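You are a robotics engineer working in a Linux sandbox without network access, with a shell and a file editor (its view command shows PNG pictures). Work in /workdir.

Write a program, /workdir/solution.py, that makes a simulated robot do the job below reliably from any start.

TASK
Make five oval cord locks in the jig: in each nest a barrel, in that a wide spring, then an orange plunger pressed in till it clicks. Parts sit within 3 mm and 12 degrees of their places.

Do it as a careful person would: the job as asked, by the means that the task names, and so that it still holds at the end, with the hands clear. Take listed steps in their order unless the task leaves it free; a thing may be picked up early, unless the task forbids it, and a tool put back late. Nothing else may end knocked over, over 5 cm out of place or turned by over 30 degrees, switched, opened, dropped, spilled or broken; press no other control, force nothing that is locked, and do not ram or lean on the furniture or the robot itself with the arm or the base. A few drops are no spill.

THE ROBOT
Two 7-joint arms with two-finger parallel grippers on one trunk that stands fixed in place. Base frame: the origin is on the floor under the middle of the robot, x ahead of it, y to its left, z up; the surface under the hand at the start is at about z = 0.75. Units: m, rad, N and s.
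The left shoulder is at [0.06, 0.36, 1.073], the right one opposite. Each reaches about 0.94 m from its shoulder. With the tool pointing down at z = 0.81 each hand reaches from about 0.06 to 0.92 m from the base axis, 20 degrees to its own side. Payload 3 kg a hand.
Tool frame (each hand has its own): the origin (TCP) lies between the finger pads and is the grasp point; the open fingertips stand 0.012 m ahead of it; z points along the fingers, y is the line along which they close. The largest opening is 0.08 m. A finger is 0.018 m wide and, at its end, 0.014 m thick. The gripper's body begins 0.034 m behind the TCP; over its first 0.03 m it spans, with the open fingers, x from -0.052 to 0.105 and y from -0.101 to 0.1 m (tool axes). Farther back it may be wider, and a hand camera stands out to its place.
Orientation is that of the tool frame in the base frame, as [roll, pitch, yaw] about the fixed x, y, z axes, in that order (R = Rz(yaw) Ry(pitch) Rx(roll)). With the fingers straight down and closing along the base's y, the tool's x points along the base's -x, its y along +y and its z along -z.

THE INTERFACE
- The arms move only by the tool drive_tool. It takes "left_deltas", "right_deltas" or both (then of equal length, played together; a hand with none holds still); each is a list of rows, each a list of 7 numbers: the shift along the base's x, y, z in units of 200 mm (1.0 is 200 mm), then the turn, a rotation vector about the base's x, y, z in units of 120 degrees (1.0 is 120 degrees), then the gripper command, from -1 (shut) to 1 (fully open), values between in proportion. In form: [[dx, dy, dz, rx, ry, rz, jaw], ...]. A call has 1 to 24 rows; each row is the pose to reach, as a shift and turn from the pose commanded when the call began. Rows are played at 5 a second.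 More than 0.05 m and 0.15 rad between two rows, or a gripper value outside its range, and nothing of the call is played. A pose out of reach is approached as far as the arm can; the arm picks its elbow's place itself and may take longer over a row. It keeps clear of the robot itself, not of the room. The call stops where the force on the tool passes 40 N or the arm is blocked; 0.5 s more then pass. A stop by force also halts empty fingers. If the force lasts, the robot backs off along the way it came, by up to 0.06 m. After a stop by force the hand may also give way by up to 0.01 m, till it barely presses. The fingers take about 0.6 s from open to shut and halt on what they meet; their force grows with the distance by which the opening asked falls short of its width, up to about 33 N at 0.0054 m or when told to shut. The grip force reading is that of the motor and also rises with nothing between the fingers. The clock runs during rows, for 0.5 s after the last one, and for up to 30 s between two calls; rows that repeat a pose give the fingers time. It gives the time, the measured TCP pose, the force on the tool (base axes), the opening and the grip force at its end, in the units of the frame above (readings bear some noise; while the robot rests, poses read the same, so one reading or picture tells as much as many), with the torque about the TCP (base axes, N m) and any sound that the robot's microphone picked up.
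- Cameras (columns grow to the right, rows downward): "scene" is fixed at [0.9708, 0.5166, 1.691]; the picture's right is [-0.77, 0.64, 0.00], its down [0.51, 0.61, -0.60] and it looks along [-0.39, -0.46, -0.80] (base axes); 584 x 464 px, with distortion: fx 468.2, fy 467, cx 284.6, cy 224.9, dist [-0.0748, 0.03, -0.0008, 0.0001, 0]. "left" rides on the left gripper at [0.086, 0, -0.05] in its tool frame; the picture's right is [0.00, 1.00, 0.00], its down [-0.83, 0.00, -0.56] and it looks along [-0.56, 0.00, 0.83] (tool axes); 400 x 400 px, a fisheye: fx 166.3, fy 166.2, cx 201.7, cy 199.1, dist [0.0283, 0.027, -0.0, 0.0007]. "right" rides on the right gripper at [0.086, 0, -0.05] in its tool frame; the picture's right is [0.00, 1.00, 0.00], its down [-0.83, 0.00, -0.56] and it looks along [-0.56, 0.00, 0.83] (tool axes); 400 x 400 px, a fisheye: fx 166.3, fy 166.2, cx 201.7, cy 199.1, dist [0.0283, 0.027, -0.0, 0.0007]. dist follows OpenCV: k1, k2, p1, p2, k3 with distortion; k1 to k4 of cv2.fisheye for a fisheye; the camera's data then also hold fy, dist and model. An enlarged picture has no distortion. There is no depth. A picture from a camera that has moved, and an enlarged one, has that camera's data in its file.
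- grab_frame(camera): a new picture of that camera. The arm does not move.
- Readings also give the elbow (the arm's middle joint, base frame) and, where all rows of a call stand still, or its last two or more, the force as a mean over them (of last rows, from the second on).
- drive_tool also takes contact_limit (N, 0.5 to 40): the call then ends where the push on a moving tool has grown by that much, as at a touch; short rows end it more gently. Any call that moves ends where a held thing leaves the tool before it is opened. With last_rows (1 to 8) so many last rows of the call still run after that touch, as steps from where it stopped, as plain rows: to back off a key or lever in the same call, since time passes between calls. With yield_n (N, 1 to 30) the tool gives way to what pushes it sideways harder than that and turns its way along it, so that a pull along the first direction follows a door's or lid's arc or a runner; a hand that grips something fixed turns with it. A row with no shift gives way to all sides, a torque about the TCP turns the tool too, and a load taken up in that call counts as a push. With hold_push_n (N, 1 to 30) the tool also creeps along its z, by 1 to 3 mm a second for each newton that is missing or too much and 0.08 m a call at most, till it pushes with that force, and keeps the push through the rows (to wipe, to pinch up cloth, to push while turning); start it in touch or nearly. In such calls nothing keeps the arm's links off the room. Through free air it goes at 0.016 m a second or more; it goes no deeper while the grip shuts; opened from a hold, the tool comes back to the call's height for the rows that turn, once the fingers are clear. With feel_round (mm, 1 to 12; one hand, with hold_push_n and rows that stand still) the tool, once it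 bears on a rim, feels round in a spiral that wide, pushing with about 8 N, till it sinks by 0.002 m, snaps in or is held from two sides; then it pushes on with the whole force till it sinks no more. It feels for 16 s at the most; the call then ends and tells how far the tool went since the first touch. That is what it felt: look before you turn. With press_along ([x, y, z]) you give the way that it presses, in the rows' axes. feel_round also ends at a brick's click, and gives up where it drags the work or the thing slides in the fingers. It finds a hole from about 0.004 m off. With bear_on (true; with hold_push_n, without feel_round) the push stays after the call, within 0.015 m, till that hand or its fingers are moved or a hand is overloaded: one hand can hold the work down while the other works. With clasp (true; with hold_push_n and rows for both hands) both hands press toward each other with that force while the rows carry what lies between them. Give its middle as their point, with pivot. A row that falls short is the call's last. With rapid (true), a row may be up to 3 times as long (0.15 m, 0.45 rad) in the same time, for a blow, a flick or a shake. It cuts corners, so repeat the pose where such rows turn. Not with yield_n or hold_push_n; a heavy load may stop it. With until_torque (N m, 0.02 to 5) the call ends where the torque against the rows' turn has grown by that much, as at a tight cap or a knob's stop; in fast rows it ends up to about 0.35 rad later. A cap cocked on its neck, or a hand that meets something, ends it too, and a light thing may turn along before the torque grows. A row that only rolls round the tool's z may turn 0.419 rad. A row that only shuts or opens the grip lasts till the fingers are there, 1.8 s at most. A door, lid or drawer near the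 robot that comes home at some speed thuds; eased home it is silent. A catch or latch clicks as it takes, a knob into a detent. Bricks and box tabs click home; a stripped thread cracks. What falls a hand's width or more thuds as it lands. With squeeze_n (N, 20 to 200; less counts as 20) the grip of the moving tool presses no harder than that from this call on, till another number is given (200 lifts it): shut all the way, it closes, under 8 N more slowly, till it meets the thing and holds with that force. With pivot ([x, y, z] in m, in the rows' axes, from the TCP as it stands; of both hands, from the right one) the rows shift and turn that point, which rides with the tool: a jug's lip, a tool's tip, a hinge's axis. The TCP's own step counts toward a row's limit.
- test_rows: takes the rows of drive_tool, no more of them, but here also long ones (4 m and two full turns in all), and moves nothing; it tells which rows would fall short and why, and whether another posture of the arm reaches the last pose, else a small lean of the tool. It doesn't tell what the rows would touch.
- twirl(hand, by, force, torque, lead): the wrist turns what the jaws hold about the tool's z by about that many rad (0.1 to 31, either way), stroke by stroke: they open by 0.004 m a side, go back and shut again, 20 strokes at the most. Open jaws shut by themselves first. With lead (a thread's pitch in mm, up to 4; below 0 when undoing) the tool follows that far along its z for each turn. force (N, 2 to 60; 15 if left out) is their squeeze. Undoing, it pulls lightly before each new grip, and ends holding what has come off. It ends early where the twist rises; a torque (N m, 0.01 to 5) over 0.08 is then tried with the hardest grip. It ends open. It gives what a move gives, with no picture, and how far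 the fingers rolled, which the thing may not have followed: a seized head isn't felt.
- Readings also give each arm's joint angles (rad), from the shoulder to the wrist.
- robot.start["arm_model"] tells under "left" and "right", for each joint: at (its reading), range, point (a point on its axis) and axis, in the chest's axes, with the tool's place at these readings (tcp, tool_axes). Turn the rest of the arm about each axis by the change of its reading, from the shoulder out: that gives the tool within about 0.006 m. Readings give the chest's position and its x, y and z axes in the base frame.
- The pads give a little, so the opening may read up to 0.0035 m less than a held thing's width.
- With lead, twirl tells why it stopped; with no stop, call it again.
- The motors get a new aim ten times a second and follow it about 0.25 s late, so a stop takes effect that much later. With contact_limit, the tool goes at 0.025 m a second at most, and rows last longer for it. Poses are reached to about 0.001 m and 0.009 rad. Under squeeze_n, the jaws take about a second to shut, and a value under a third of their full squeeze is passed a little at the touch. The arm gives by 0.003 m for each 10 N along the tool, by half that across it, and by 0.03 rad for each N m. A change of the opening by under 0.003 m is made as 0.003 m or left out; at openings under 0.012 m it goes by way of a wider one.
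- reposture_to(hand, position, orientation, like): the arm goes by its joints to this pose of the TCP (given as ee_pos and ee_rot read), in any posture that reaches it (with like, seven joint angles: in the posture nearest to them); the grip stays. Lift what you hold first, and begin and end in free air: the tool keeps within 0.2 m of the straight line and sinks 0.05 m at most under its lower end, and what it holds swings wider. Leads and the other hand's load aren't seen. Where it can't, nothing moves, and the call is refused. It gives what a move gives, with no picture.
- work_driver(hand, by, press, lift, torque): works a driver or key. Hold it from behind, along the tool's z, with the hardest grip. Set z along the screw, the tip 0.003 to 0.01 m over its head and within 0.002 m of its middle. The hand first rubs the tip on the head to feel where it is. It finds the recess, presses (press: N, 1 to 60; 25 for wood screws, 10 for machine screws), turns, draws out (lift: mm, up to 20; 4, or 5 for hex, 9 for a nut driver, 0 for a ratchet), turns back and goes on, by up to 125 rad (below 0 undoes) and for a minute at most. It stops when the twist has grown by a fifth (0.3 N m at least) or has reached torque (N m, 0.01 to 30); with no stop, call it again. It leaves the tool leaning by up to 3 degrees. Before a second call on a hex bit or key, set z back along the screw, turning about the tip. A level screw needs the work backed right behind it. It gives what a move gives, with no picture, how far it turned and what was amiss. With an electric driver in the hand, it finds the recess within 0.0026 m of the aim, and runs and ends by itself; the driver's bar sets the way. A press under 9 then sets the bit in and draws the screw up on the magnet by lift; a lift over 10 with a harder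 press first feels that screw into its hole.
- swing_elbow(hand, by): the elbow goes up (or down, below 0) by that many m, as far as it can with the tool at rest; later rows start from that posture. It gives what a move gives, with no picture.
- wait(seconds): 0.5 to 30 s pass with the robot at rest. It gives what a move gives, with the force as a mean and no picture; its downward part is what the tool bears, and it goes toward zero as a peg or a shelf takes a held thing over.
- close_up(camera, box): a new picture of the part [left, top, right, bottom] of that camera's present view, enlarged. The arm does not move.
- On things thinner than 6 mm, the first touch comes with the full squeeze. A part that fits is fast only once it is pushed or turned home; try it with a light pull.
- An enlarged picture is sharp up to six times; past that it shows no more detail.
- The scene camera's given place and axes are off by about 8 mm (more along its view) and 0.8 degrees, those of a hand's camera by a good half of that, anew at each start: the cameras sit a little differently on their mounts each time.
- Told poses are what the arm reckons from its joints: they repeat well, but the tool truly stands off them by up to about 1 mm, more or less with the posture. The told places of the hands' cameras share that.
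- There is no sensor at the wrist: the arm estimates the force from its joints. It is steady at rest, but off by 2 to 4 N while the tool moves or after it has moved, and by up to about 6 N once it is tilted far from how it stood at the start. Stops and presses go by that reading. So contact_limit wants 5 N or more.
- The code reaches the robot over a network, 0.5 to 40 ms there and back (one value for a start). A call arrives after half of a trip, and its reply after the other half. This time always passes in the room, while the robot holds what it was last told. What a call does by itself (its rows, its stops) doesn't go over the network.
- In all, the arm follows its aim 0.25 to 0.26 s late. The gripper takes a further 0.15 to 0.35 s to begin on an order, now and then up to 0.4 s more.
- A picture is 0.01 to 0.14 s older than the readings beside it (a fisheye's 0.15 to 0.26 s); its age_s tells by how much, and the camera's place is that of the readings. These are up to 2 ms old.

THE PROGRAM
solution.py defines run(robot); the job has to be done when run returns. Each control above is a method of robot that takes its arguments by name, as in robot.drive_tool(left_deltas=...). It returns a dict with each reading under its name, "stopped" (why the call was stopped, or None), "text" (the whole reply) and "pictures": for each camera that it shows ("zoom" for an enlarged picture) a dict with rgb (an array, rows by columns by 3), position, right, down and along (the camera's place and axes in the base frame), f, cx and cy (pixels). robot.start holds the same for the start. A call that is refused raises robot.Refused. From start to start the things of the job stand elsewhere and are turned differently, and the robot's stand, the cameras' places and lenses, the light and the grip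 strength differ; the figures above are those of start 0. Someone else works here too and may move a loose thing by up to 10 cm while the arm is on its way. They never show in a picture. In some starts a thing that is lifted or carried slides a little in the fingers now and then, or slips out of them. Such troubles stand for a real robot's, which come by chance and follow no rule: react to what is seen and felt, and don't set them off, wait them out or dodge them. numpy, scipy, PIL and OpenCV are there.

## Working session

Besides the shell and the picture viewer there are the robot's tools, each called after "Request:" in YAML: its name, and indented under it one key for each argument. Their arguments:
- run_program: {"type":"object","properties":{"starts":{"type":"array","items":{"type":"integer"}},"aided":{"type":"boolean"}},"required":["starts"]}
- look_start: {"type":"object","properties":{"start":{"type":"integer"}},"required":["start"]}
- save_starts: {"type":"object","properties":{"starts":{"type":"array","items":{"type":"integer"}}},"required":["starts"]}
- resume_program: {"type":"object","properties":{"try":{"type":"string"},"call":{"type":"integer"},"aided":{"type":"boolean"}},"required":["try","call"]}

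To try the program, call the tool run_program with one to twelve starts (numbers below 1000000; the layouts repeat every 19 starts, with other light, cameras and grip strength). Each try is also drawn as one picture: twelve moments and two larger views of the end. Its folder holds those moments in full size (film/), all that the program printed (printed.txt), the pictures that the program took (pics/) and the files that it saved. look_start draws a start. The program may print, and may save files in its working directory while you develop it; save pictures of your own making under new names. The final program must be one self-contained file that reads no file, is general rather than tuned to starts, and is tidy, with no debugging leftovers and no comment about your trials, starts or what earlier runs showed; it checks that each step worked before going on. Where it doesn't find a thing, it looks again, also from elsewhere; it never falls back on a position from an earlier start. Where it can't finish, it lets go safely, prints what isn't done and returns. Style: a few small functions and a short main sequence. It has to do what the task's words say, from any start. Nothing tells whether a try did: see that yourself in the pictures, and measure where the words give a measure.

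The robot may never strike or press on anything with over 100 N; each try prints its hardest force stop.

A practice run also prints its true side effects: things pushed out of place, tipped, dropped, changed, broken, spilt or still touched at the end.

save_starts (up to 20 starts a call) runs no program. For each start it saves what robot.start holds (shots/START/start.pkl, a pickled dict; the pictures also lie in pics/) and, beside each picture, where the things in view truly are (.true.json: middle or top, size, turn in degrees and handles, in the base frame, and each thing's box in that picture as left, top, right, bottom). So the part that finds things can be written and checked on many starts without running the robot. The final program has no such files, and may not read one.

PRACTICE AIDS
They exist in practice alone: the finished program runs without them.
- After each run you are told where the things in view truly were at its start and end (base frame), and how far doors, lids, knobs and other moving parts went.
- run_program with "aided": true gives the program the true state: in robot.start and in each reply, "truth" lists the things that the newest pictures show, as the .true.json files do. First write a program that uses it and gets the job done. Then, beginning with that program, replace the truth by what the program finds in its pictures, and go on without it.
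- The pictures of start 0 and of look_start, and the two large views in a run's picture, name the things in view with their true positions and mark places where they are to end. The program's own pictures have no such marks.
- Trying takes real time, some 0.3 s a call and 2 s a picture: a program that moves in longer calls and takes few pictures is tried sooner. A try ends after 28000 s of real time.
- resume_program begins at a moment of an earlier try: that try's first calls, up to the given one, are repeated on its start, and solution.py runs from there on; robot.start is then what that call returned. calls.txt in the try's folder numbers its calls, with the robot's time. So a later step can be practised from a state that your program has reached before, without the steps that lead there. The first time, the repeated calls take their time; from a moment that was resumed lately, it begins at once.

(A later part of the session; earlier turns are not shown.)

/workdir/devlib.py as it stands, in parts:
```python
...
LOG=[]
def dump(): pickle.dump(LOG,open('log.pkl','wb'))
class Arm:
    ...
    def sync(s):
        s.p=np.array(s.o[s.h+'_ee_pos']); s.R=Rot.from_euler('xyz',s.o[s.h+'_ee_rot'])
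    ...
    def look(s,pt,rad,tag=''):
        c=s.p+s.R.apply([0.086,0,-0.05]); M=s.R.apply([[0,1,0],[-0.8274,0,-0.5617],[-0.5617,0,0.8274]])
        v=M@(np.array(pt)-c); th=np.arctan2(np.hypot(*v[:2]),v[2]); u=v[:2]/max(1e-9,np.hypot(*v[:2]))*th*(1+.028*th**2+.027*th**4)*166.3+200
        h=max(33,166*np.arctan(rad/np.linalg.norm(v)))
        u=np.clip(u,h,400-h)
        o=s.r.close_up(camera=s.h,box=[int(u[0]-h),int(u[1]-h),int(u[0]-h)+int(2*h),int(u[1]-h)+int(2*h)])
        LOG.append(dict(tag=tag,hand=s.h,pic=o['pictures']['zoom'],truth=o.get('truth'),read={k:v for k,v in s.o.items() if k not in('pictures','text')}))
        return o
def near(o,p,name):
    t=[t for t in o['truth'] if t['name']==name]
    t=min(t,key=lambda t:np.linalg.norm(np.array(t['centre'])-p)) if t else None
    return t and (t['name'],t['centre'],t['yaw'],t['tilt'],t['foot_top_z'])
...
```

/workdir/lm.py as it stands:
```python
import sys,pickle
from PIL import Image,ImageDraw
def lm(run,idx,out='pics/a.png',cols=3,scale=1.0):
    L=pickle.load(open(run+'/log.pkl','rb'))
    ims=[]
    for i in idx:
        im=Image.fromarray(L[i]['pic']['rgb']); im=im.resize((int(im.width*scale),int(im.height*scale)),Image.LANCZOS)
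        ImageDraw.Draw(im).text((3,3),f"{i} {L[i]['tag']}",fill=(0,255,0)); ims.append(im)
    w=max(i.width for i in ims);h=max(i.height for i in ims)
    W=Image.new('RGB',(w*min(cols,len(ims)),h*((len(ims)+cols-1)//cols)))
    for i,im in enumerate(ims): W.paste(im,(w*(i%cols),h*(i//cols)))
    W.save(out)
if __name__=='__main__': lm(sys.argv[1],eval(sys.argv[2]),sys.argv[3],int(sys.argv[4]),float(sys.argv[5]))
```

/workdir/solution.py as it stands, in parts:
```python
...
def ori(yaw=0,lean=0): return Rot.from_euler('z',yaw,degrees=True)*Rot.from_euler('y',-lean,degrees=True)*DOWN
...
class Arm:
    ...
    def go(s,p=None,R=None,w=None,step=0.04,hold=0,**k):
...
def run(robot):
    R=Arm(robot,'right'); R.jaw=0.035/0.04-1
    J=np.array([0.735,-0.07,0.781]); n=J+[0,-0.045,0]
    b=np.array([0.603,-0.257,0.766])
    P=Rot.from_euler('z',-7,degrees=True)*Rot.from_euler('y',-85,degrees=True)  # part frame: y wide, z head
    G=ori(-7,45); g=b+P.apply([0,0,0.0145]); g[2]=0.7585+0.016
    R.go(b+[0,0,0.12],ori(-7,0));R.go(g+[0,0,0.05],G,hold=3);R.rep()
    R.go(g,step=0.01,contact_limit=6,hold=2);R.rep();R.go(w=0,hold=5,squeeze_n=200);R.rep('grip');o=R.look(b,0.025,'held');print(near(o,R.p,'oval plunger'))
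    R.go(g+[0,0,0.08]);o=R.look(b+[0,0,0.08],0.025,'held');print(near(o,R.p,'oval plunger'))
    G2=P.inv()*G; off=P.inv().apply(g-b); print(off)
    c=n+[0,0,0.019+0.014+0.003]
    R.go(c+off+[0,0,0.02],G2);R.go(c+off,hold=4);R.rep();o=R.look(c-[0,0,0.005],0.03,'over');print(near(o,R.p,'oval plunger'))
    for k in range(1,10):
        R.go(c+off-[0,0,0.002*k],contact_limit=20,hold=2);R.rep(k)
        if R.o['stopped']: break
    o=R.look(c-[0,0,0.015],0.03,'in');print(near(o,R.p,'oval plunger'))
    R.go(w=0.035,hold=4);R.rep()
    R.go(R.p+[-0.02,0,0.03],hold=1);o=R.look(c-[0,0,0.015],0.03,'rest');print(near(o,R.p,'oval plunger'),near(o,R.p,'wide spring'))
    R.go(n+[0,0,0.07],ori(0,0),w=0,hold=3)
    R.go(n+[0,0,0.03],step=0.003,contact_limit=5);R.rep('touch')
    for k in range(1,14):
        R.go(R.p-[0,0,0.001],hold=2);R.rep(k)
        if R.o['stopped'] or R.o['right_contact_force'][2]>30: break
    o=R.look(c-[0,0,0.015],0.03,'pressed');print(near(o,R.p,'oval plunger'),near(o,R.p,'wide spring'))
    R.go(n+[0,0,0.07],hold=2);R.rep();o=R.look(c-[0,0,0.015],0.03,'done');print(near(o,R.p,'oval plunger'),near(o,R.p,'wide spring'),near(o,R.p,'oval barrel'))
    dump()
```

Request:
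resume_program:
  try: "004_start3"
  call: 34
  aided: true

```text
start 3: the program ran to its end; ended at 105 s after 41 calls; force stops 0; side effects: none; picture: runs/005_start3/film.png
truly, at the start (base frame, m): oval barrel middle [0.531, 0.161, 0.76], turned -83.0 degrees; wide spring middle [0.574, 0.067, 0.766], turned 108.0 degrees; oval barrel middle [0.749, 0.138, 0.775], turned -102.0 degrees; wide spring middle [0.539, -0.027, 0.756], turned -101.0 degrees; oval barrel middle [0.674, 0.018, 0.773], turned -82.0 degrees; wide spring middle [0.625, 0.241, 0.766], turned 85.0 degrees; oval barrel middle [0.647, -0.115, 0.773], turned 174.0 degrees; wide spring middle [0.609, -0.106, 0.766], turned -132.0 degrees; oval barrel middle [0.642, 0.062, 0.773], turned 167.0 degrees; wide spring middle [0.569, -0.133, 0.766], turned -27.0 degrees; oval plunger middle [0.578, -0.314, 0.766], turned 145.0 degrees; oval plunger middle [0.603, -0.257, 0.766], turned -97.0 degrees; oval plunger middle [0.575, -0.19, 0.766], turned -90.0 degrees; oval plunger middle [0.553, -0.239, 0.763], turned -63.0 degrees; oval plunger middle [0.538, -0.072, 0.757], turned 161.0 degrees; cord lock barrel middle [0.786, 0.302, 0.758], turned -149.0 degrees
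truly, at the end (base frame, m): oval barrel middle [0.531, 0.161, 0.76], turned -83.0 degrees; wide spring middle [0.736, -0.115, 0.781], turned 108.0 degrees; oval barrel middle [0.749, 0.138, 0.775], turned -102.0 degrees; wide spring middle [0.539, -0.027, 0.756], turned -101.0 degrees; oval barrel middle [0.736, -0.116, 0.785], turned -92.0 degrees; wide spring middle [0.625, 0.241, 0.766], turned 85.0 degrees; oval barrel middle [0.647, -0.115, 0.773], turned 174.0 degrees; wide spring middle [0.609, -0.106, 0.766], turned -132.0 degrees; oval barrel middle [0.642, 0.062, 0.773], turned 167.0 degrees; wide spring middle [0.569, -0.133, 0.766], turned -27.0 degrees; oval plunger middle [0.578, -0.314, 0.766], turned 145.0 degrees; oval plunger middle [0.725, -0.132, 0.795], turned -101.0 degrees; oval plunger middle [0.575, -0.19, 0.766], turned -90.0 degrees; oval plunger middle [0.553, -0.239, 0.762], turned -62.0 degrees; oval plunger middle [0.538, -0.072, 0.757], turned 161.0 degrees; nest jig middle [0.735, -0.07, 0.77], turned -90.0 degrees
8 80.0 [0.7219, -0.1334, 0.817] [-3.128, -0.506, 3.123] F [-2.1, -0.6, 2.0] w 0.0191 28.0 []
9 81.1 [0.7215, -0.1337, 0.8152] [-3.128, -0.506, 3.123] F [-1.8, -1.4, 2.3] w 0.0191 27.8 []
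('oval plunger', [0.718, -0.134, 0.799], -101.0, 12, [0.783, 0.814])
 83.1 [0.7215, -0.1336, 0.8152] [-3.128, -0.506, 3.123] F [-1.8, -1.3, 2.3] w 0.0349 0.0 []
('oval plunger', [0.721, -0.135, 0.795], -101.0, 0, [0.781, 0.809]) ('wide spring', [0.735, -0.115, 0.781], 108.0, 0, [0.773, 0.788])
STOP stopped in row 12 (right hand): the force on the tool changed by as much as was asked; the commanded pose now lies on the row's line, as far along as the tool got
touch 89.3 [0.7145, -0.1329, 0.8213] [-3.136, 0.19, 3.124] F [-1.3, 1.1, 2.3] w 0.0 21.1 ["stopped in row 12 (right hand): the force on the tool changed by as much as was asked; the commanded pose now lies on the row's line, as far along as the tool got"]
1 90.5 [0.7145, -0.1328, 0.8212] [-3.136, 0.19, 3.124] F [-1.4, 1.2, 4.6] w 0.0 21.3 []
2 91.6 [0.7146, -0.1328, 0.8212] [-3.136, 0.19, 3.124] F [-1.6, 0.9, 6.5] w 0.0 21.5 []
3 92.7 [0.7146, -0.1328, 0.8212] [-3.136, 0.192, 3.124] F [-2.4, 0.7, 8.4] w 0.0 22.0 []
4 93.8 [0.7146, -0.1328, 0.8211] [-3.136, 0.192, 3.124] F [-3.2, 0.6, 10.3] w 0.0 21.3 []
5 95.0 [0.7146, -0.1328, 0.8211] [-3.136, 0.192, 3.124] F [-3.9, 0.4, 12.3] w 0.0 21.9 []
6 96.1 [0.7147, -0.1328, 0.821] [-3.136, 0.192, 3.124] F [-4.5, 0.3, 14.2] w 0.0 21.3 []
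7 97.2 [0.7147, -0.1328, 0.821] [-3.136, 0.194, 3.124] F [-5.2, 0.1, 16.1] w 0.0 22.0 []
8 98.3 [0.7147, -0.1328, 0.821] [-3.136, 0.194, 3.124] F [-5.8, 0.0, 18.0] w 0.0 21.5 []
9 99.4 [0.7148, -0.1328, 0.821] [-3.136, 0.194, 3.124] F [-6.4, -0.2, 20.1] w 0.0 22.3 []
10 100.6 [0.7148, -0.1328, 0.8209] [-3.138, 0.194, 3.124] F [-7.1, -0.3, 22.0] w 0.0 21.9 []
11 101.7 [0.7148, -0.1328, 0.8209] [-3.138, 0.196, 3.124] F [-7.9, -0.5, 24.0] w 0.0 21.6 []
12 102.8 [0.7149, -0.1328, 0.8209] [-3.138, 0.196, 3.124] F [-8.4, -0.5, 25.9] w 0.0 21.4 []
13 103.9 [0.7149, -0.1328, 0.8209] [-3.138, 0.196, 3.124] F [-8.3, -0.6, 25.8] w 0.0 21.7 []
('oval plunger', [0.722, -0.134, 0.795], -101.0, 0, [0.781, 0.809]) ('wide spring', [0.736, -0.115, 0.781], 108.0, 0, [0.773, 0.788])
 105.3 [0.7348, -0.1151, 0.8509] [-3.136, 0.19, 3.124] F [-0.7, 2.1, 1.3] w 0.0 21.8 []
('oval plunger', [0.725, -0.132, 0.795], -101.0, 0, [0.781, 0.809]) ('wide spring', [0.736, -0.115, 0.781], 108.0, 0, [0.773, 0.788]) ('oval barrel', [0.736, -0.116, 0.785], -92.0, 0, [0.771, 0.8])
```

```bash
cd /workdir; head -12 runs/005_start3/printed.txt | cut -c1-400
```

```text
 59.8 [0.5889, -0.255, 0.8246] [-3.135, 0.78, 3.024] F [0.4, 2.9, 1.4] w 0.0349 0.0 []
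 62.8 [0.5886, -0.255, 0.7742] [-3.135, 0.78, 3.024] F [0.1, 3.4, 3.7] w 0.0349 0.1 []
grip 64.9 [0.5886, -0.255, 0.7742] [-3.135, 0.78, 3.024] F [0.1, 3.4, 3.6] w 0.0191 27.8 []
('oval plunger', [0.603, -0.257, 0.767], -99.0, 85, [0.756, 0.777])
('oval plunger', [0.603, -0.257, 0.847], -99.0, 85, [0.836, 0.858])
[ 7.20870565e-03 -2.27379952e-17  1.51306800e-02]
 70.6 [0.7215, -0.1335, 0.8323] [-3.127, -0.503, 3.122] F [-0.8, -1.0, 1.0] w 0.0191 27.8 []
('oval plunger', [0.718, -0.134, 0.816], -101.0, 12, [0.801, 0.832])
1 72.0 [0.7216, -0.1335, 0.8313] [-3.127, -0.503, 3.122] F [-0.7, -0.6, 1.1] w 0.0191 28.4 []
2 73.1 [0.7213, -0.1333, 0.8295] [-3.127, -0.503, 3.122] F [-0.6, -0.2, 1.0] w 0.0191 27.5 []
3 74.4 [0.7216, -0.1333, 0.8274] [-3.127, -0.503, 3.122] F [-0.3, -0.5, 1.7] w 0.0191 27.6 []
4 75.5 [0.7214, -0.1332, 0.8252] [-3.127, -0.503, 3.122] F [-0.6, -0.4, 2.3] w 0.0191 27.2 []
```

```bash
cd /workdir; python3 - <<'E'
s=open('solution.py').read()
s=s.replace("G=ori(-7,45)","G=ori(173,-45)").replace("R.go(b+[0,0,0.12],ori(-7,0));","R.go(b+[0,0,0.12],ori(80,0));R.go(b+[0,0,0.12],ori(173,0));")
s=s.replace("G2=P.inv()*G; off=P.inv().apply(g-b)","P=P*Rot.from_euler('z',np.pi); R.go(R=ori(173,0));R.go(R=ori(80,0));R.go(R=ori(0,0)); G2=P.inv()*G; off=P.inv().apply(g-b)")
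open('solution.py','w').write(s)
E
```

```text
(no output)
```

Request:
resume_program:
  try: "004_start3"
  call: 34
  aided: true

```text
start 3: the program ran to its end; ended at 114 s after 45 calls; force stops 0; side effects: none; picture: runs/006_start3/film.png
truly, at the start (base frame, m): oval barrel middle [0.531, 0.161, 0.76], turned -83.0 degrees; wide spring middle [0.574, 0.067, 0.766], turned 108.0 degrees; oval barrel middle [0.749, 0.138, 0.775], turned -102.0 degrees; wide spring middle [0.539, -0.027, 0.756], turned -101.0 degrees; oval barrel middle [0.674, 0.018, 0.773], turned -82.0 degrees; wide spring middle [0.625, 0.241, 0.766], turned 85.0 degrees; oval barrel middle [0.647, -0.115, 0.773], turned 174.0 degrees; wide spring middle [0.609, -0.106, 0.766], turned -132.0 degrees; oval barrel middle [0.642, 0.062, 0.773], turned 167.0 degrees; wide spring middle [0.569, -0.133, 0.766], turned -27.0 degrees; oval plunger middle [0.578, -0.314, 0.766], turned 145.0 degrees; oval plunger middle [0.603, -0.257, 0.766], turned -97.0 degrees; oval plunger middle [0.575, -0.19, 0.766], turned -90.0 degrees; oval plunger middle [0.553, -0.239, 0.763], turned -63.0 degrees; oval plunger middle [0.538, -0.072, 0.757], turned 161.0 degrees; cord lock barrel middle [0.786, 0.302, 0.758], turned -149.0 degrees
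truly, at the end (base frame, m): oval barrel middle [0.531, 0.161, 0.76], turned -83.0 degrees; wide spring middle [0.736, -0.114, 0.781], turned 110.0 degrees; oval barrel middle [0.749, 0.138, 0.775], turned -102.0 degrees; wide spring middle [0.539, -0.027, 0.756], turned -101.0 degrees; oval barrel middle [0.736, -0.115, 0.785], turned -90.0 degrees; wide spring middle [0.625, 0.241, 0.766], turned 85.0 degrees; oval barrel middle [0.647, -0.115, 0.773], turned 174.0 degrees; wide spring middle [0.609, -0.106, 0.766], turned -132.0 degrees; oval barrel middle [0.642, 0.062, 0.773], turned 167.0 degrees; wide spring middle [0.569, -0.133, 0.766], turned -27.0 degrees; oval plunger middle [0.578, -0.314, 0.766], turned 145.0 degrees; oval plunger middle [0.736, -0.115, 0.803], turned 78.0 degrees; oval plunger middle [0.575, -0.19, 0.766], turned -90.0 degrees; oval plunger middle [0.553, -0.239, 0.762], turned -62.0 degrees; oval plunger middle [0.538, -0.072, 0.757], turned 161.0 degrees; nest jig middle [0.735, -0.07, 0.77], turned -90.0 degrees
9 []
8 88.7 [0.7282, -0.1146, 0.8192] [-3.14, 0.696, -3.14] F [-1.5, 2.4, 7.2] w 0.0191 28.0 []
9 89.8 [0.7286, -0.1149, 0.8191] [-3.14, 0.698, -3.142] F [-2.2, 1.7, 10.5] w 0.0191 27.8 []
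('oval plunger', [0.736, -0.115, 0.804], 78.0, 0, [0.79, 0.818])
 92.2 [0.7283, -0.1149, 0.8186] [-3.14, 0.698, -3.142] F [0.2, 4.2, 2.3] w 0.0349 0.1 []
('oval plunger', [0.735, -0.115, 0.804], 78.0, 0, [0.79, 0.818]) ('wide spring', [0.735, -0.114, 0.781], 109.0, 0, [0.773, 0.788])
STOP stopped in row 10 (right hand): the force on the tool changed by as much as was asked; the commanded pose now lies on the row's line, as far along as the tool got
touch 97.8 [0.735, -0.1141, 0.8304] [-3.138, 0.0, -3.138] F [-0.6, 0.7, 2.2] w 0.0 21.7 ["stopped in row 10 (right hand): the force on the tool changed by as much as was asked; the commanded pose now lies on the row's line, as far along as the tool got"]
1 98.9 [0.7351, -0.1146, 0.8304] [-3.14, 0.0, -3.14] F [-0.7, 1.3, 3.9] w 0.0 22.0 []
2 100.0 [0.7354, -0.1146, 0.8303] [-3.14, 0.002, -3.14] F [-0.9, 1.0, 5.6] w 0.0 21.6 []
3 101.2 [0.736, -0.1145, 0.8301] [-3.14, 0.002, -3.14] F [-1.4, 0.7, 7.2] w 0.0 22.2 []
4 102.3 [0.7358, -0.1143, 0.8299] [-3.14, 0.003, -3.14] F [-1.0, 0.7, 8.8] w 0.0 21.9 []
5 103.4 [0.7359, -0.1141, 0.8299] [-3.14, 0.003, -3.14] F [-1.4, 0.5, 10.4] w 0.0 21.4 []
6 104.5 [0.7359, -0.1144, 0.8298] [-3.14, 0.005, -3.138] F [-1.3, 1.0, 12.0] w 0.0 22.0 []
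7 105.6 [0.7362, -0.1142, 0.8297] [-3.14, 0.003, -3.14] F [-2.2, 0.0, 13.7] w 0.0 22.0 []
8 106.8 [0.7362, -0.1142, 0.8297] [-3.138, 0.003, -3.14] F [-2.3, -0.1, 13.6] w 0.0 21.6 []
9 107.9 [0.7362, -0.1145, 0.8289] [-3.14, 0.003, -3.14] F [-2.6, 0.2, 15.4] w 0.0 21.9 ['heard: snap']
10 109.0 [0.7362, -0.1145, 0.8289] [-3.14, 0.003, -3.14] F [-2.7, 0.2, 15.4] w 0.0 22.0 []
11 110.1 [0.7367, -0.1144, 0.8289] [-3.138, 0.003, -3.14] F [-4.2, -0.7, 18.6] w 0.0 22.3 []
12 111.2 [0.7362, -0.1146, 0.8288] [-3.14, 0.005, -3.138] F [-3.4, -0.1, 19.9] w 0.0 22.1 []
13 112.4 [0.7362, -0.1146, 0.8288] [-3.14, 0.005, -3.138] F [-3.4, -0.2, 19.9] w 0.0 22.4 []
('oval plunger', [0.736, -0.115, 0.802], 78.0, 1, [0.788, 0.817]) ('wide spring', [0.736, -0.114, 0.78], 110.0, 1, [0.773, 0.788])
 113.5 [0.7349, -0.1155, 0.8509] [-3.138, 0.0, -3.138] F [-1.1, 0.7, 1.3] w 0.0 21.9 []
('oval plunger', [0.736, -0.115, 0.803], 78.0, 0, [0.789, 0.817]) ('wide spring', [0.736, -0.114, 0.781], 110.0, 0, [0.773, 0.788]) ('oval barrel', [0.736, -0.115, 0.785], -90.0, 0, [0.771, 0.8])
```

```bash
cd /workdir; head -20 runs/006_start3/printed.txt | cut -c1-200; python3 lm.py runs/006_start3 "range(1,7)" pics/b.png 6 0.75
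```

```text
 63.5 [0.5886, -0.2548, 0.8246] [-3.141, -0.787, -0.124] F [0.9, 3.8, 2.2] w 0.0349 0.0 []
 66.4 [0.5883, -0.2552, 0.7744] [-3.14, -0.787, -0.124] F [0.9, 3.5, 2.4] w 0.0349 0.0 []
grip 68.5 [0.5883, -0.2552, 0.7744] [-3.141, -0.787, -0.124] F [0.9, 3.5, 2.5] w 0.0191 28.2 []
('oval plunger', [0.603, -0.257, 0.767], -99.0, 85, [0.756, 0.777])
('oval plunger', [0.604, -0.257, 0.846], -99.0, 85, [0.835, 0.857])
[-7.20870565e-03  2.21332609e-17  1.51306800e-02]
 79.7 [0.7278, -0.1147, 0.8328] [-3.138, 0.694, -3.14] F [0.5, 2.9, 1.5] w 0.0191 27.6 []
('oval plunger', [0.735, -0.114, 0.817], 78.0, 0, [0.803, 0.831])
1 80.8 [0.7278, -0.1148, 0.8301] [-3.138, 0.694, -3.14] F [0.5, 3.0, 2.5] w 0.0191 27.5 []
2 82.0 [0.728, -0.1146, 0.8282] [-3.138, 0.694, -3.14] F [0.4, 3.2, 2.6] w 0.0191 27.9 []
3 83.1 [0.728, -0.1147, 0.8262] [-3.138, 0.694, -3.14] F [0.5, 2.6, 2.2] w 0.0191 28.1 []
4 84.2 [0.7278, -0.1149, 0.824] [-3.138, 0.694, -3.14] F [-0.4, 2.9, 1.9] w 0.0191 28.1 []
5 85.3 [0.7278, -0.1147, 0.8217] [-3.138, 0.694, -3.14] F [-0.2, 3.5, 2.4] w 0.0191 28.7 []
6 86.5 [0.7278, -0.1147, 0.8197] [-3.138, 0.694, -3.14] F [-0.5, 3.0, 2.3] w 0.0191 28.3 []
7 87.6 [0.728, -0.1146, 0.8194] [-3.138, 0.696, -3.14] F [-1.0, 2.7, 5.5] w 0.0191 27.9 []
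8 88.7 [0.7282, -0.1146, 0.8192] [-3.14, 0.696, -3.14] F [-1.5, 2.4, 7.2] w 0.0191 28.0 []
9 89.8 [0.7286, -0.1149, 0.8191] [-3.14, 0.698, -3.142] F [-2.2, 1.7, 10.5] w 0.0191 27.8 []
('oval plunger', [0.736, -0.115, 0.804], 78.0, 0, [0.79, 0.818])
 92.2 [0.7283, -0.1149, 0.8186] [-3.14, 0.698, -3.142] F [0.2, 4.2, 2.3] w 0.0349 0.1 []
('oval plunger', [0.735, -0.115, 0.804], 78.0, 0, [0.79, 0.818]) ('wide spring', [0.735, -0.114, 0.781], 109.0, 0, [0.773, 0.788])
```

View /workdir/pics/b.png

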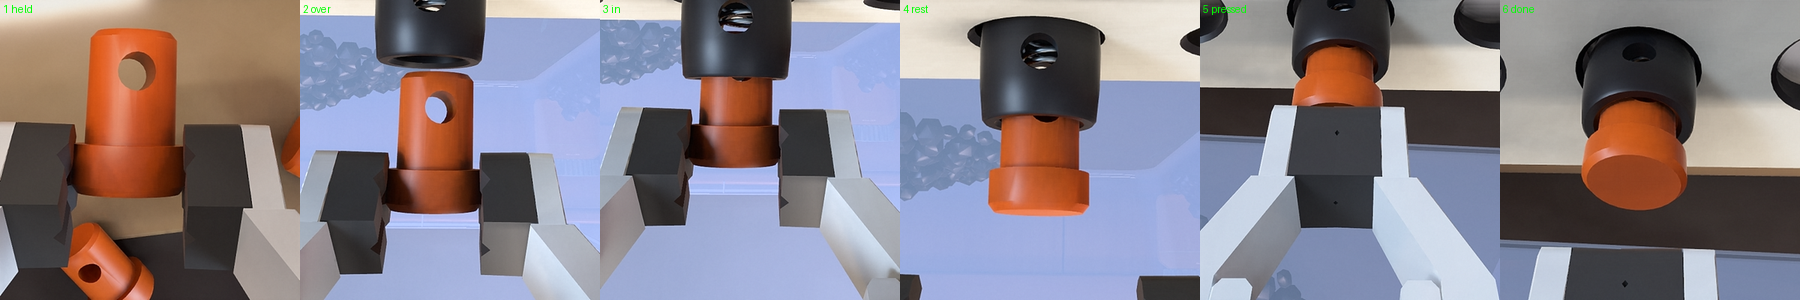

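```bash
cd /workdir
cat devlib.py > solution.py; cat >> solution.py <<'E'
def clip(a,p):
    s=np.array([0.06,0.36 if a.h=='left' else -0.36]); p=np.array(p,float); d=p[:2]-s; n=np.linalg.norm(d)
    if n>0.75: p[:2]=s+d*0.75/n
    return p
def run(robot):
    L=Arm(robot,'left');R=Arm(robot,'right'); sc=robot.start['pictures']['scene']
    things={}
    def note(o):
        for t in o['truth']: things[(t['name'],tuple(np.round(t['centre'],2)))]=t
    note(robot.start)
    park={'left':[0.38,0.45,1.05],'right':[0.38,-0.45,1.05]}
    L.go(park['left'],ori())
    R.go([0.62,-0.05,1.05],ori(),hold=3);o=R.look([0.66,-0.05,0.78],0.25,'overview');note(o)
    J=[t for t in things.values() if t['name']=='nest jig']
    if J: J=np.array(J[0]['centre'])
    else: J=np.array([t for t in things.values() if t['name']=='cord lock board'][0]['centre'])+[0.06,0,0]
    J[2]=0.781
    trace=[]
    for a,sg,cols in ((R,1,(-0.32,-0.16,0)),(L,-1,(0.16,0.32))):
        for d,y,l in (([-0.02,-0.03*sg,0.14],0,0),([-0.05,-0.06*sg,0.15],80*sg,0),([-0.06,-0.08*sg,0.15],-60*sg,10),([-0.09,-0.03*sg,0.14],170*sg,-10),([-0.09,-0.03*sg,0.1],0,20)):
            if abs(y)==170 or l==20: a.go(R=ori(85*sg,0))
            a.go(clip(a,J+d),ori(y,l),hold=5); a.sync(); note(a.look(J,0.14,'jig'))
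        a.go(clip(a,J+[-0.19,0,0.05]),ori(0,0),hold=5); a.sync()
        for y in (-0.047,0.047): a.look(a.p+a.R.apply([0,y,0]),0.02,'finger')
        for y in cols:
            for x in (-0.14,0.02):
                c=J+[x,y,-0.02]
                a.go(clip(a,c+[0.04,0,0.2]),ori(),hold=3); a.sync(); note(a.look(c,0.105,'survey'))
        for t in sorted(things.values(),key=lambda t:t['centre'][1]):
            c=np.array(t['centre'])
            if t['name'] in('oval barrel','oval plunger','wide spring') and (c[1]<0)==(a is R):
                a.go(clip(a,c+[0.01,0,0.12]),ori(),hold=2); a.sync(); a.look(c,0.025,t['name']); LOG[-1]['target']=t
        bs=[t for t in things.values() if t['name']=='oval barrel' and t['tilt']==0 and (t['centre'][1]<0)==(a is R) and t['centre'][0]<J[0]-0.03]
        if bs:
            t=bs[0]; c=np.array(t['centre']); yaw=(t['yaw']%180)-90
            a.go(c+[0,0,0.12],ori(yaw),w=0.036); a.go(c+[0,0,0.05],hold=2);o=a.look(c,0.03,'hover')
            c=np.array(near(o,c,'oval barrel')[1]); a.go(c+[0,0,0.05])
            a.go(c+[0,0,0.016],contact_limit=6); a.go(w=0,hold=3); a.look(c,0.025,'held')
            for k,(d,y,l) in enumerate([([0,0,0.06],yaw,0),([0,0.05,0.07],0,0),([0,-0.05,0.07],0,30),([0,0,0.09],0,0),([0,0.05,0.07],40,0),([0,0,0.06],yaw,0)]):
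                o=a.go(c+d,ori(y,l)); st=o['stopped']; a.sync()
                if k in(0,2,5): o=a.look(a.p+a.R.apply([0,0,0.016]),0.025,'held')
                n=near(o,a.p,'oval barrel'); trace.append((a.h,k,np.round(a.R.inv().apply(np.array(n[1])-a.p)*1000,1).tolist(),n[2]-y,n[3],a.o[a.h+'_grip_width'],st))
            a.go(c+[0,0,0.016],contact_limit=6); a.go(w=0.036,hold=3); a.go(c+[0,0,0.12])
        a.go(a.p+[0,0,0.1],ori(),w=0.08); a.go(park[a.h])
    LOG.append(dict(tag='meta',J=J,things=list(things.values()),trace=trace,pic=sc))
    dump()
E
```

```text
(no output)
```

Request:
run_program:
  starts: [19,23,24,27,29,32]
  aided: true

```text
start 19: the program ran to its end; ended at 141 s after 106 calls; force stops 0; side effects: none; picture: runs/007_start19/film.png
truly, at the start (base frame, m): oval barrel middle [0.656, 0.218, 0.775], turned 25.0 degrees; wide spring middle [0.724, 0.228, 0.766], turned -26.0 degrees; oval barrel middle [0.533, 0.02, 0.773], turned -158.0 degrees; wide spring middle [0.576, 0.06, 0.766], turned 131.0 degrees; oval barrel middle [0.58, 0.22, 0.775], turned -50.0 degrees; wide spring middle [0.585, 0.337, 0.766], turned -128.0 degrees; oval barrel middle [0.599, 0.282, 0.775], turned -89.0 degrees; wide spring middle [0.655, 0.254, 0.768], turned -150.0 degrees; oval barrel middle [0.48, -0.122, 0.76], turned 81.0 degrees; wide spring middle [0.528, 0.113, 0.766], turned -102.0 degrees; oval plunger middle [0.592, -0.216, 0.766], turned -11.0 degrees; oval plunger middle [0.544, -0.259, 0.766], turned 39.0 degrees; oval plunger middle [0.692, -0.193, 0.766], turned 57.0 degrees; oval plunger middle [0.498, -0.262, 0.759], turned -16.0 degrees; oval plunger middle [0.653, -0.237, 0.766], turned -164.0 degrees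; cord lock leaflet middle [0.767, -0.441, 0.883], turned -166.0 degrees
truly, at the end (base frame, m): oval barrel middle [0.656, 0.218, 0.775], turned 25.0 degrees; wide spring middle [0.724, 0.228, 0.766], turned -26.0 degrees; oval barrel middle [0.534, 0.02, 0.773], turned -158.0 degrees; oval barrel middle [0.58, 0.22, 0.775], turned -50.0 degrees; wide spring middle [0.585, 0.337, 0.766], turned -128.0 degrees; oval barrel middle [0.599, 0.282, 0.775], turned -89.0 degrees; wide spring middle [0.655, 0.254, 0.768], turned -150.0 degrees; oval barrel middle [0.48, -0.122, 0.76], turned 81.0 degrees; wide spring middle [0.528, 0.113, 0.766], turned -102.0 degrees; oval plunger middle [0.592, -0.216, 0.766], turned -11.0 degrees; oval plunger middle [0.544, -0.259, 0.766], turned 39.0 degrees; oval plunger middle [0.692, -0.193, 0.766], turned 57.0 degrees; oval plunger middle [0.498, -0.262, 0.759], turned -16.0 degrees; oval plunger middle [0.653, -0.237, 0.766], turned -164.0 degrees; tall cupboard left door middle [0.358, -0.751, 0.956], turned to 0.0 degrees (shut 0.0, open 100.0); cord lock leaflet middle [0.767, -0.441, 0.883], turned -166.0 degrees
truly, parts that move: tall cupboard left door turns from 0 (shut) to 100 (open) degrees: 0 at the start, 0 to 0 on the way, 0 at the end

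start 23: the program ran to its end; ended at 160 s after 125 calls; force stops 0; side effects: none; picture: runs/007_start23/film.png
truly, at the start (base frame, m): oval barrel middle [0.514, 0.043, 0.773], turned -16.0 degrees; wide spring middle [0.747, 0.117, 0.757], turned -73.0 degrees; oval barrel middle [0.48, -0.106, 0.76], turned 81.0 degrees; wide spring middle [0.717, 0.138, 0.766], turned 43.0 degrees; oval barrel middle [0.693, 0.221, 0.775], turned -36.0 degrees; wide spring middle [0.719, 0.282, 0.766], turned 3.0 degrees; oval barrel middle [0.597, -0.286, 0.773], turned 138.0 degrees; wide spring middle [0.754, 0.181, 0.756], turned -107.0 degrees; oval barrel middle [0.575, 0.061, 0.773], turned 73.0 degrees; wide spring middle [0.63, 0.054, 0.766], turned -84.0 degrees; oval plunger middle [0.557, -0.207, 0.766], turned 19.0 degrees; oval plunger middle [0.607, -0.096, 0.766], turned -22.0 degrees; oval plunger middle [0.626, -0.031, 0.766], turned -56.0 degrees; oval plunger middle [0.532, -0.29, 0.766], turned 53.0 degrees; oval plunger middle [0.626, -0.173, 0.766], turned 31.0 degrees; cord lock board middle [0.625, -0.02, 0.759], turned -90.0 degrees
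truly, at the end (base frame, m): oval barrel middle [0.514, 0.042, 0.773], turned -15.0 degrees; wide spring middle [0.747, 0.117, 0.757], turned -73.0 degrees; oval barrel middle [0.48, -0.106, 0.76], turned 81.0 degrees; wide spring middle [0.717, 0.138, 0.766], turned 43.0 degrees; oval barrel middle [0.693, 0.221, 0.775], turned -36.0 degrees; wide spring middle [0.719, 0.282, 0.766], turned 3.0 degrees; oval barrel middle [0.597, -0.286, 0.773], turned 138.0 degrees; wide spring middle [0.754, 0.181, 0.756], turned -107.0 degrees; oval barrel middle [0.575, 0.061, 0.773], turned 73.0 degrees; wide spring middle [0.63, 0.054, 0.766], turned -84.0 degrees; oval plunger middle [0.557, -0.207, 0.766], turned 19.0 degrees; oval plunger middle [0.607, -0.096, 0.766], turned -22.0 degrees; oval plunger middle [0.626, -0.031, 0.766], turned -56.0 degrees; oval plunger middle [0.532, -0.29, 0.766], turned 53.0 degrees; oval plunger middle [0.626, -0.173, 0.766], turned 31.0 degrees; tall cupboard left door middle [0.358, -0.801, 0.956], turned to 0.0 degrees (shut 0.0, open 100.0)
truly, parts that move: tall cupboard left door turns from 0 (shut) to 100 (open) degrees: 0 at the start, 0 to 0 on the way, 0 at the end

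start 24: the program ran to its end; ended at 164 s after 125 calls; force stops 0; side effects: none; picture: runs/007_start24/film.png
truly, at the start (base frame, m): oval barrel middle [0.475, -0.112, 0.76], turned -86.0 degrees; wide spring middle [0.491, 0.089, 0.756], turned -105.0 degrees; oval barrel middle [0.774, 0.129, 0.76], turned -93.0 degrees; wide spring middle [0.561, -0.095, 0.766], turned 20.0 degrees; oval barrel middle [0.642, 0.112, 0.775], turned -100.0 degrees; wide spring middle [0.521, 0.216, 0.766], turned 109.0 degrees; oval barrel middle [0.529, -0.194, 0.773], turned 32.0 degrees; wide spring middle [0.537, 0.176, 0.766], turned 49.0 degrees; oval barrel middle [0.605, -0.033, 0.773], turned -80.0 degrees; wide spring middle [0.727, 0.094, 0.766], turned -94.0 degrees; oval plunger middle [0.53, -0.15, 0.766], turned 39.0 degrees; oval plunger middle [0.636, -0.349, 0.766], turned -116.0 degrees; oval plunger middle [0.493, -0.345, 0.757], turned 8.0 degrees; oval plunger middle [0.571, -0.205, 0.766], turned 45.0 degrees; oval plunger middle [0.586, -0.157, 0.766], turned 4.0 degrees; cord lock plunger middle [0.778, 0.182, 0.754], turned 30.0 degrees
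truly, at the end (base frame, m): oval barrel middle [0.475, -0.112, 0.76], turned -86.0 degrees; wide spring middle [0.491, 0.089, 0.756], turned -105.0 degrees; oval barrel middle [0.774, 0.129, 0.76], turned -93.0 degrees; wide spring middle [0.561, -0.095, 0.766], turned 20.0 degrees; oval barrel middle [0.642, 0.113, 0.775], turned -100.0 degrees; wide spring middle [0.521, 0.216, 0.766], turned 109.0 degrees; oval barrel middle [0.528, -0.193, 0.773], turned 32.0 degrees; wide spring middle [0.537, 0.176, 0.766], turned 49.0 degrees; oval barrel middle [0.605, -0.033, 0.773], turned -80.0 degrees; wide spring middle [0.727, 0.094, 0.766], turned -94.0 degrees; oval plunger middle [0.53, -0.15, 0.766], turned 40.0 degrees; oval plunger middle [0.636, -0.349, 0.766], turned -116.0 degrees; oval plunger middle [0.493, -0.345, 0.757], turned 8.0 degrees; oval plunger middle [0.571, -0.205, 0.766], turned 45.0 degrees; oval plunger middle [0.586, -0.157, 0.766], turned 4.0 degrees; tall cupboard left door middle [0.358, -0.851, 0.956], turned to 0.0 degrees (shut 0.0, open 100.0)
truly, parts that move: tall cupboard left door turns from 0 (shut) to 100 (open) degrees: 0 at the start, 0 to 0 on the way, 0 at the end
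STOP stopped in row 2 (right hand): the force on the tool changed by as much as was asked; the commanded pose now lies on the row's line, as far along as the tool got

start 27: the program ran to its end; ended at 167 s after 125 calls; force stops 0; side effects: none; picture: runs/007_start27/film.png
truly, at the start (base frame, m): oval barrel middle [0.497, -0.054, 0.773], turned 48.0 degrees; wide spring middle [0.684, 0.146, 0.766], turned -12.0 degrees; oval barrel middle [0.502, 0.031, 0.773], turned -24.0 degrees; wide spring middle [0.654, 0.032, 0.766], turned 129.0 degrees; oval barrel middle [0.594, 0.124, 0.775], turned 83.0 degrees; wide spring middle [0.645, 0.197, 0.766], turned 30.0 degrees; oval barrel middle [0.6, -0.275, 0.773], turned 90.0 degrees; wide spring middle [0.564, -0.122, 0.766], turned -98.0 degrees; oval barrel middle [0.549, -0.373, 0.773], turned 148.0 degrees; wide spring middle [0.462, -0.199, 0.766], turned -32.0 degrees; oval plunger middle [0.549, -0.222, 0.766], turned 24.0 degrees; oval plunger middle [0.555, -0.414, 0.766], turned 102.0 degrees; oval plunger middle [0.442, -0.318, 0.759], turned 46.0 degrees; oval plunger middle [0.555, -0.178, 0.766], turned 29.0 degrees; oval plunger middle [0.49, -0.362, 0.766], turned 158.0 degrees; cord lock barrel middle [0.733, 0.181, 0.758], turned 144.0 degrees
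truly, at the end (base frame, m): oval barrel middle [0.498, -0.055, 0.773], turned 48.0 degrees; wide spring middle [0.684, 0.146, 0.766], turned -12.0 degrees; oval barrel middle [0.502, 0.031, 0.773], turned -24.0 degrees; wide spring middle [0.654, 0.032, 0.766], turned 129.0 degrees; oval barrel middle [0.594, 0.124, 0.775], turned 83.0 degrees; wide spring middle [0.645, 0.197, 0.766], turned 30.0 degrees; oval barrel middle [0.6, -0.275, 0.773], turned 90.0 degrees; wide spring middle [0.564, -0.122, 0.766], turned -98.0 degrees; oval barrel middle [0.549, -0.373, 0.773], turned 148.0 degrees; wide spring middle [0.462, -0.199, 0.766], turned -32.0 degrees; oval plunger middle [0.549, -0.222, 0.766], turned 24.0 degrees; oval plunger middle [0.555, -0.414, 0.766], turned 102.0 degrees; oval plunger middle [0.442, -0.318, 0.759], turned 46.0 degrees; oval plunger middle [0.555, -0.178, 0.766], turned 29.0 degrees; oval plunger middle [0.49, -0.362, 0.766], turned 158.0 degrees; cord lock leaflet middle [0.715, -0.59, 0.883], turned -165.0 degrees

start 29: the program ran to its end; ended at 168 s after 125 calls; force stops 0; side effects: none; picture: runs/007_start29/film.png
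truly, at the start (base frame, m): oval barrel middle [0.554, 0.039, 0.773], turned -83.0 degrees; wide spring middle [0.767, 0.202, 0.756], turned 93.0 degrees; oval barrel middle [0.517, -0.184, 0.773], turned -3.0 degrees; wide spring middle [0.526, 0.077, 0.766], turned 162.0 degrees; oval barrel middle [0.547, -0.346, 0.773], turned -124.0 degrees; wide spring middle [0.597, 0.284, 0.757], turned -18.0 degrees; oval barrel middle [0.581, -0.146, 0.773], turned 45.0 degrees; wide spring middle [0.581, 0.078, 0.766], turned 165.0 degrees; oval barrel middle [0.533, -0.145, 0.773], turned -25.0 degrees; wide spring middle [0.728, 0.078, 0.766], turned 171.0 degrees; oval plunger middle [0.597, -0.018, 0.766], turned -179.0 degrees; oval plunger middle [0.493, -0.354, 0.757], turned 17.0 degrees; oval plunger middle [0.494, -0.012, 0.758], turned 140.0 degrees; oval plunger middle [0.5, -0.035, 0.759], turned 0.0 degrees; oval plunger middle [0.628, -0.088, 0.766], turned -100.0 degrees; cord lock barrel middle [0.736, 0.302, 0.758], turned -149.0 degrees
truly, at the end (base frame, m): oval barrel middle [0.554, 0.039, 0.773], turned -82.0 degrees; wide spring middle [0.767, 0.202, 0.756], turned 93.0 degrees; oval barrel middle [0.517, -0.185, 0.773], turned -3.0 degrees; wide spring middle [0.526, 0.077, 0.766], turned 162.0 degrees; oval barrel middle [0.547, -0.346, 0.773], turned -124.0 degrees; wide spring middle [0.597, 0.284, 0.757], turned -18.0 degrees; oval barrel middle [0.581, -0.146, 0.773], turned 45.0 degrees; wide spring middle [0.581, 0.078, 0.766], turned 165.0 degrees; oval barrel middle [0.533, -0.145, 0.773], turned -25.0 degrees; wide spring middle [0.728, 0.078, 0.766], turned 171.0 degrees; oval plunger middle [0.597, -0.018, 0.766], turned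 -179.0 degrees; oval plunger middle [0.493, -0.354, 0.757], turned 17.0 degrees; oval plunger middle [0.494, -0.012, 0.758], turned 140.0 degrees; oval plunger middle [0.5, -0.035, 0.759], turned 0.0 degrees; oval plunger middle [0.628, -0.088, 0.766], turned -100.0 degrees; tall cupboard left door middle [0.358, -0.851, 0.956], turned to 0.0 degrees (shut 0.0, open 100.0)
truly, parts that move: tall cupboard left door turns from 0 (shut) to 100 (open) degrees: 0 at the start, 0 to 0 on the way, 0 at the end
STOP stopped in row 2 (left hand): the force on the tool changed by as much as was asked; the commanded pose now lies on the row's line, as far along as the tool got

start 32: the program ran to its end; ended at 165 s after 125 calls; force stops 0; side effects: none; picture: runs/007_start32/film.png
truly, at the start (base frame, m): oval barrel middle [0.638, -0.023, 0.773], turned 69.0 degrees; wide spring middle [0.702, 0.17, 0.768], turned 79.0 degrees; oval barrel middle [0.751, 0.215, 0.775], turned -159.0 degrees; oval barrel middle [0.87, 0.131, 0.76], turned 93.0 degrees; oval barrel middle [0.719, -0.086, 0.773], turned 57.0 degrees; oval barrel middle [0.624, -0.272, 0.773], turned -3.0 degrees; wide spring middle [0.602, -0.008, 0.757], turned 98.0 degrees; oval plunger middle [0.701, -0.263, 0.766], turned 174.0 degrees; oval plunger middle [0.619, -0.143, 0.766], turned 2.0 degrees; oval plunger middle [0.703, -0.198, 0.766], turned 78.0 degrees; oval plunger middle [0.644, -0.181, 0.766], turned -21.0 degrees; oval plunger middle [0.708, -0.158, 0.766], turned 75.0 degrees; cord lock board middle [0.725, -0.02, 0.759], turned -90.0 degrees; nest jig middle [0.785, -0.02, 0.77], turned -90.0 degrees; cord lock leaflet middle [0.872, -0.493, 0.883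], turned -167.0 degrees
truly, at the end (base frame, m): oval barrel middle [0.637, -0.024, 0.773], turned 69.0 degrees; oval barrel middle [0.751, 0.216, 0.775], turned -158.0 degrees; oval barrel middle [0.87, 0.131, 0.76], turned 93.0 degrees; oval barrel middle [0.719, -0.086, 0.773], turned 57.0 degrees; oval barrel middle [0.624, -0.272, 0.773], turned -3.0 degrees; oval plunger middle [0.701, -0.263, 0.766], turned 174.0 degrees; oval plunger middle [0.619, -0.143, 0.766], turned 2.0 degrees; oval plunger middle [0.703, -0.198, 0.766], turned 78.0 degrees; oval plunger middle [0.644, -0.181, 0.766], turned -21.0 degrees; oval plunger middle [0.708, -0.158, 0.766], turned 75.0 degrees; tall cupboard left door middle [0.458, -0.801, 0.956], turned to 0.0 degrees (shut 0.0, open 100.0)
truly, parts that move: tall cupboard left door turns from 0 (shut) to 100 (open) degrees: 0 at the start, 0 to 0 on the way, 0 at the end
```

```bash
cd /workdir; ls runs; python3 - <<'E'
import pickle,glob
for r in sorted(glob.glob('runs/*/log.pkl')):
    L=pickle.load(open(r,'rb'))
    if L[-1]['tag']=='meta':
        print(r,len(L),L[-1]['J'])
        for t in L[-1]['trace']: print('  ',*t)
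E
```

```text
002_start3
003_start3
004_start3
005_start3
006_start3
007_start19
007_start23
007_start24
007_start27
007_start29
007_start32
runs/007_start19/log.pkl 46 [0.685 0.03  0.781]
   left 0 [0.5, 0.5, 14.9] -90.0 0 0.0242 None
   left 1 [-0.6, -0.2, 15.7] -90.0 1 0.0242 None
   left 2 [-0.3, 0.2, 15.7] -90.0 30 0.0242 None
   left 3 [-0.7, 0.4, 15.0] -90.0 0 0.0242 None
   left 4 [0.2, 0.2, 15.2] -90.0 1 0.0242 None
   left 5 [0.3, 0.0, 15.3] -90.0 1 0.0242 None
runs/007_start23/log.pkl 51 [ 0.685 -0.02   0.781]
   right 0 [-0.5, 0.5, 15.6] 90.0 0 0.0243 None
   right 1 [-0.5, -0.3, 15.5] 90.0 0 0.0243 None
   right 2 [0.4, 0.2, 15.6] 90.0 30 0.0243 None
   right 3 [-0.0, 0.0, 15.2] 90.0 0 0.0243 None
   right 4 [-0.8, 0.5, 15.7] 90.0 0 0.0243 None
   right 5 [-0.6, -0.3, 15.4] 90.0 0 0.0243 None
   left 0 [-0.5, -0.4, 15.0] -90.0 1 0.0243 None
   left 1 [-0.5, -0.0, 14.8] -89.0 1 0.0243 None
   left 2 [-0.4, 0.3, 15.0] -91.0 30 0.0243 None
   left 3 [-0.2, 0.3, 15.1] -90.0 1 0.0243 None
   left 4 [-0.4, -0.6, 15.1] -90.0 1 0.0243 None
   left 5 [-0.6, -0.6, 14.7] -90.0 1 0.0243 None
runs/007_start24/log.pkl 51 [ 0.685 -0.07   0.781]
   right 0 [0.4, -0.0, 15.5] 90.0 0 0.0243 None
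   right 1 [-0.7, 0.0, 15.7] 90.0 0 0.0243 None
   right 2 [-0.0, -0.0, 15.9] 90.0 29 0.0243 None
   right 3 [-0.0, 0.4, 16.2] 90.0 0 0.0243 None
   right 4 [-0.4, 0.1, 16.0] 89.0 0 0.0243 None
   right 5 [-0.6, -0.0, 15.2] 90.0 0 0.0243 None
   left 0 [-0.2, -0.2, 15.3] -90.0 0 0.0243 None
   left 1 [0.2, 0.5, 15.7] -89.0 0 0.0243 None
   left 2 [-0.1, -0.2, 14.6] -90.0 30 0.0243 None
   left 3 [-0.7, -0.5, 15.0] -90.0 0 0.0243 None
   left 4 [-0.6, -0.0, 14.8] -90.0 0 0.0243 None
   left 5 [0.3, -0.1, 15.1] -89.0 0 0.0243 None
runs/007_start27/log.pkl 51 [ 0.635 -0.12   0.781]
   right 0 [-0.3, 0.7, 16.6] 90.0 0 0.024 None
   right 1 [-0.2, 0.2, 16.3] 90.0 1 0.024 None
   right 2 [-0.5, 0.1, 16.9] 90.0 30 0.024 None
   right 3 [-0.3, -0.5, 16.2] 90.0 0 0.024 None
   right 4 [-0.2, -1.0, 16.7] 89.0 1 0.024 None
   right 5 [-0.4, 0.6, 16.4] 90.0 0 0.024 None
   left 0 [0.3, -0.1, 15.5] -90.0 0 0.0243 None
   left 1 [-0.2, 0.1, 15.2] -90.0 0 0.0243 None
   left 2 [0.1, -0.5, 15.6] -90.0 29 0.0243 None
   left 3 [-0.9, -0.2, 15.7] -90.0 0 0.0243 None
   left 4 [0.4, -0.3, 15.8] -90.0 0 0.0243 None
   left 5 [0.2, -0.8, 15.5] -90.0 0 0.0243 None
runs/007_start29/log.pkl 51 [ 0.685 -0.07   0.781]
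   right 0 [0.6, -0.1, 15.4] -90.0 0 0.0244 None
   right 1 [0.9, 0.0, 15.2] -90.0 0 0.0244 None
   right 2 [1.2, -0.4, 15.2] -90.0 30 0.0244 None
   right 3 [1.3, -0.4, 15.3] -90.0 0 0.0244 None
   right 4 [0.9, 0.2, 15.7] -90.0 0 0.0244 None
   right 5 [0.8, -0.3, 15.4] -90.0 0 0.0244 None
   left 0 [0.4, -0.2, 16.0] -89.0 1 0.0244 None
   left 1 [0.8, 0.2, 15.5] -89.0 1 0.0244 None
   left 2 [0.2, 0.1, 16.0] -90.0 30 0.0244 None
   left 3 [0.6, 0.0, 16.1] -89.0 1 0.0244 None
   left 4 [0.7, 0.6, 15.7] -89.0 2 0.0243 None
   left 5 [0.7, -0.3, 15.7] -89.0 1 0.0243 None
runs/007_start32/log.pkl 51 [ 0.785 -0.02   0.781]
   right 0 [0.5, 0.1, 15.5] 90.0 0 0.0242 None
   right 1 [0.3, -0.6, 15.1] 90.0 0 0.0242 None
   right 2 [1.1, -0.8, 15.6] 90.0 30 0.0242 None
   right 3 [0.4, 0.1, 16.0] 90.0 0 0.0242 None
   right 4 [1.1, -0.5, 14.9] 90.0 1 0.0242 None
   right 5 [0.8, -0.3, 15.6] 91.0 0 0.0242 None
   left 0 [0.2, -0.0, 15.5] -90.0 0 0.0242 None
   left 1 [-0.2, 0.4, 15.4] -90.0 1 0.0242 None
   left 2 [-1.4, 0.6, 14.7] -90.0 30 0.0242 None
   left 3 [-0.9, 0.6, 15.3] -90.0 1 0.0242 None
   left 4 [-0.5, 0.8, 15.2] -90.0 0 0.0242 None
   left 5 [-0.0, -0.1, 15.8] -90.0 1 0.0242 None
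```

```bash
cd /workdir; cat > data.py <<'E'
import pickle,glob,numpy as np,cv2
from PIL import Image
def load(pat):
    return {r.split('/')[1]:pickle.load(open(r,'rb')) for r in sorted(glob.glob(f'runs/{pat}/log.pkl'))}
def sheet(ims,out,cols,size=None,labels=None):
    if size: ims=[cv2.resize(np.ascontiguousarray(i),(size,size),interpolation=cv2.INTER_AREA if size<i.shape[0] else cv2.INTER_CUBIC) for i in ims]
    h=max(i.shape[0] for i in ims);w=max(i.shape[1] for i in ims)
    W=np.zeros((h*((len(ims)+cols-1)//cols),w*min(cols,len(ims)),3),np.uint8)
    for k,i in enumerate(ims):
        if i.ndim==2: i=np.dstack([i]*3)
        W[h*(k//cols):h*(k//cols)+i.shape[0],w*(k%cols):w*(k%cols)+i.shape[1]]=i
        if labels: cv2.putText(W,str(labels[k]),(w*(k%cols)+2,h*(k//cols)+12),0,0.42,(0,255,0),1)
    Image.fromarray(W).save(out)
E
python3 - <<'E'
from data import *
D=load('007*')
ims=[]
for r in ['007_start23','007_start27','007_start32']:
    S=[e['pic']['rgb'] for e in D[r] if e['tag']=='survey']
    ims+=S[0::2]+S[1::2]
sheet(ims,'pics/a.png',5,280)
ims=[]
for r in ['007_start23','007_start27']:
    ims+=[e['pic']['rgb'] for e in D[r] if e['tag']=='finger']
sheet(ims,'pics/b.png',4,400)
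E
```

```text
(no output)
```

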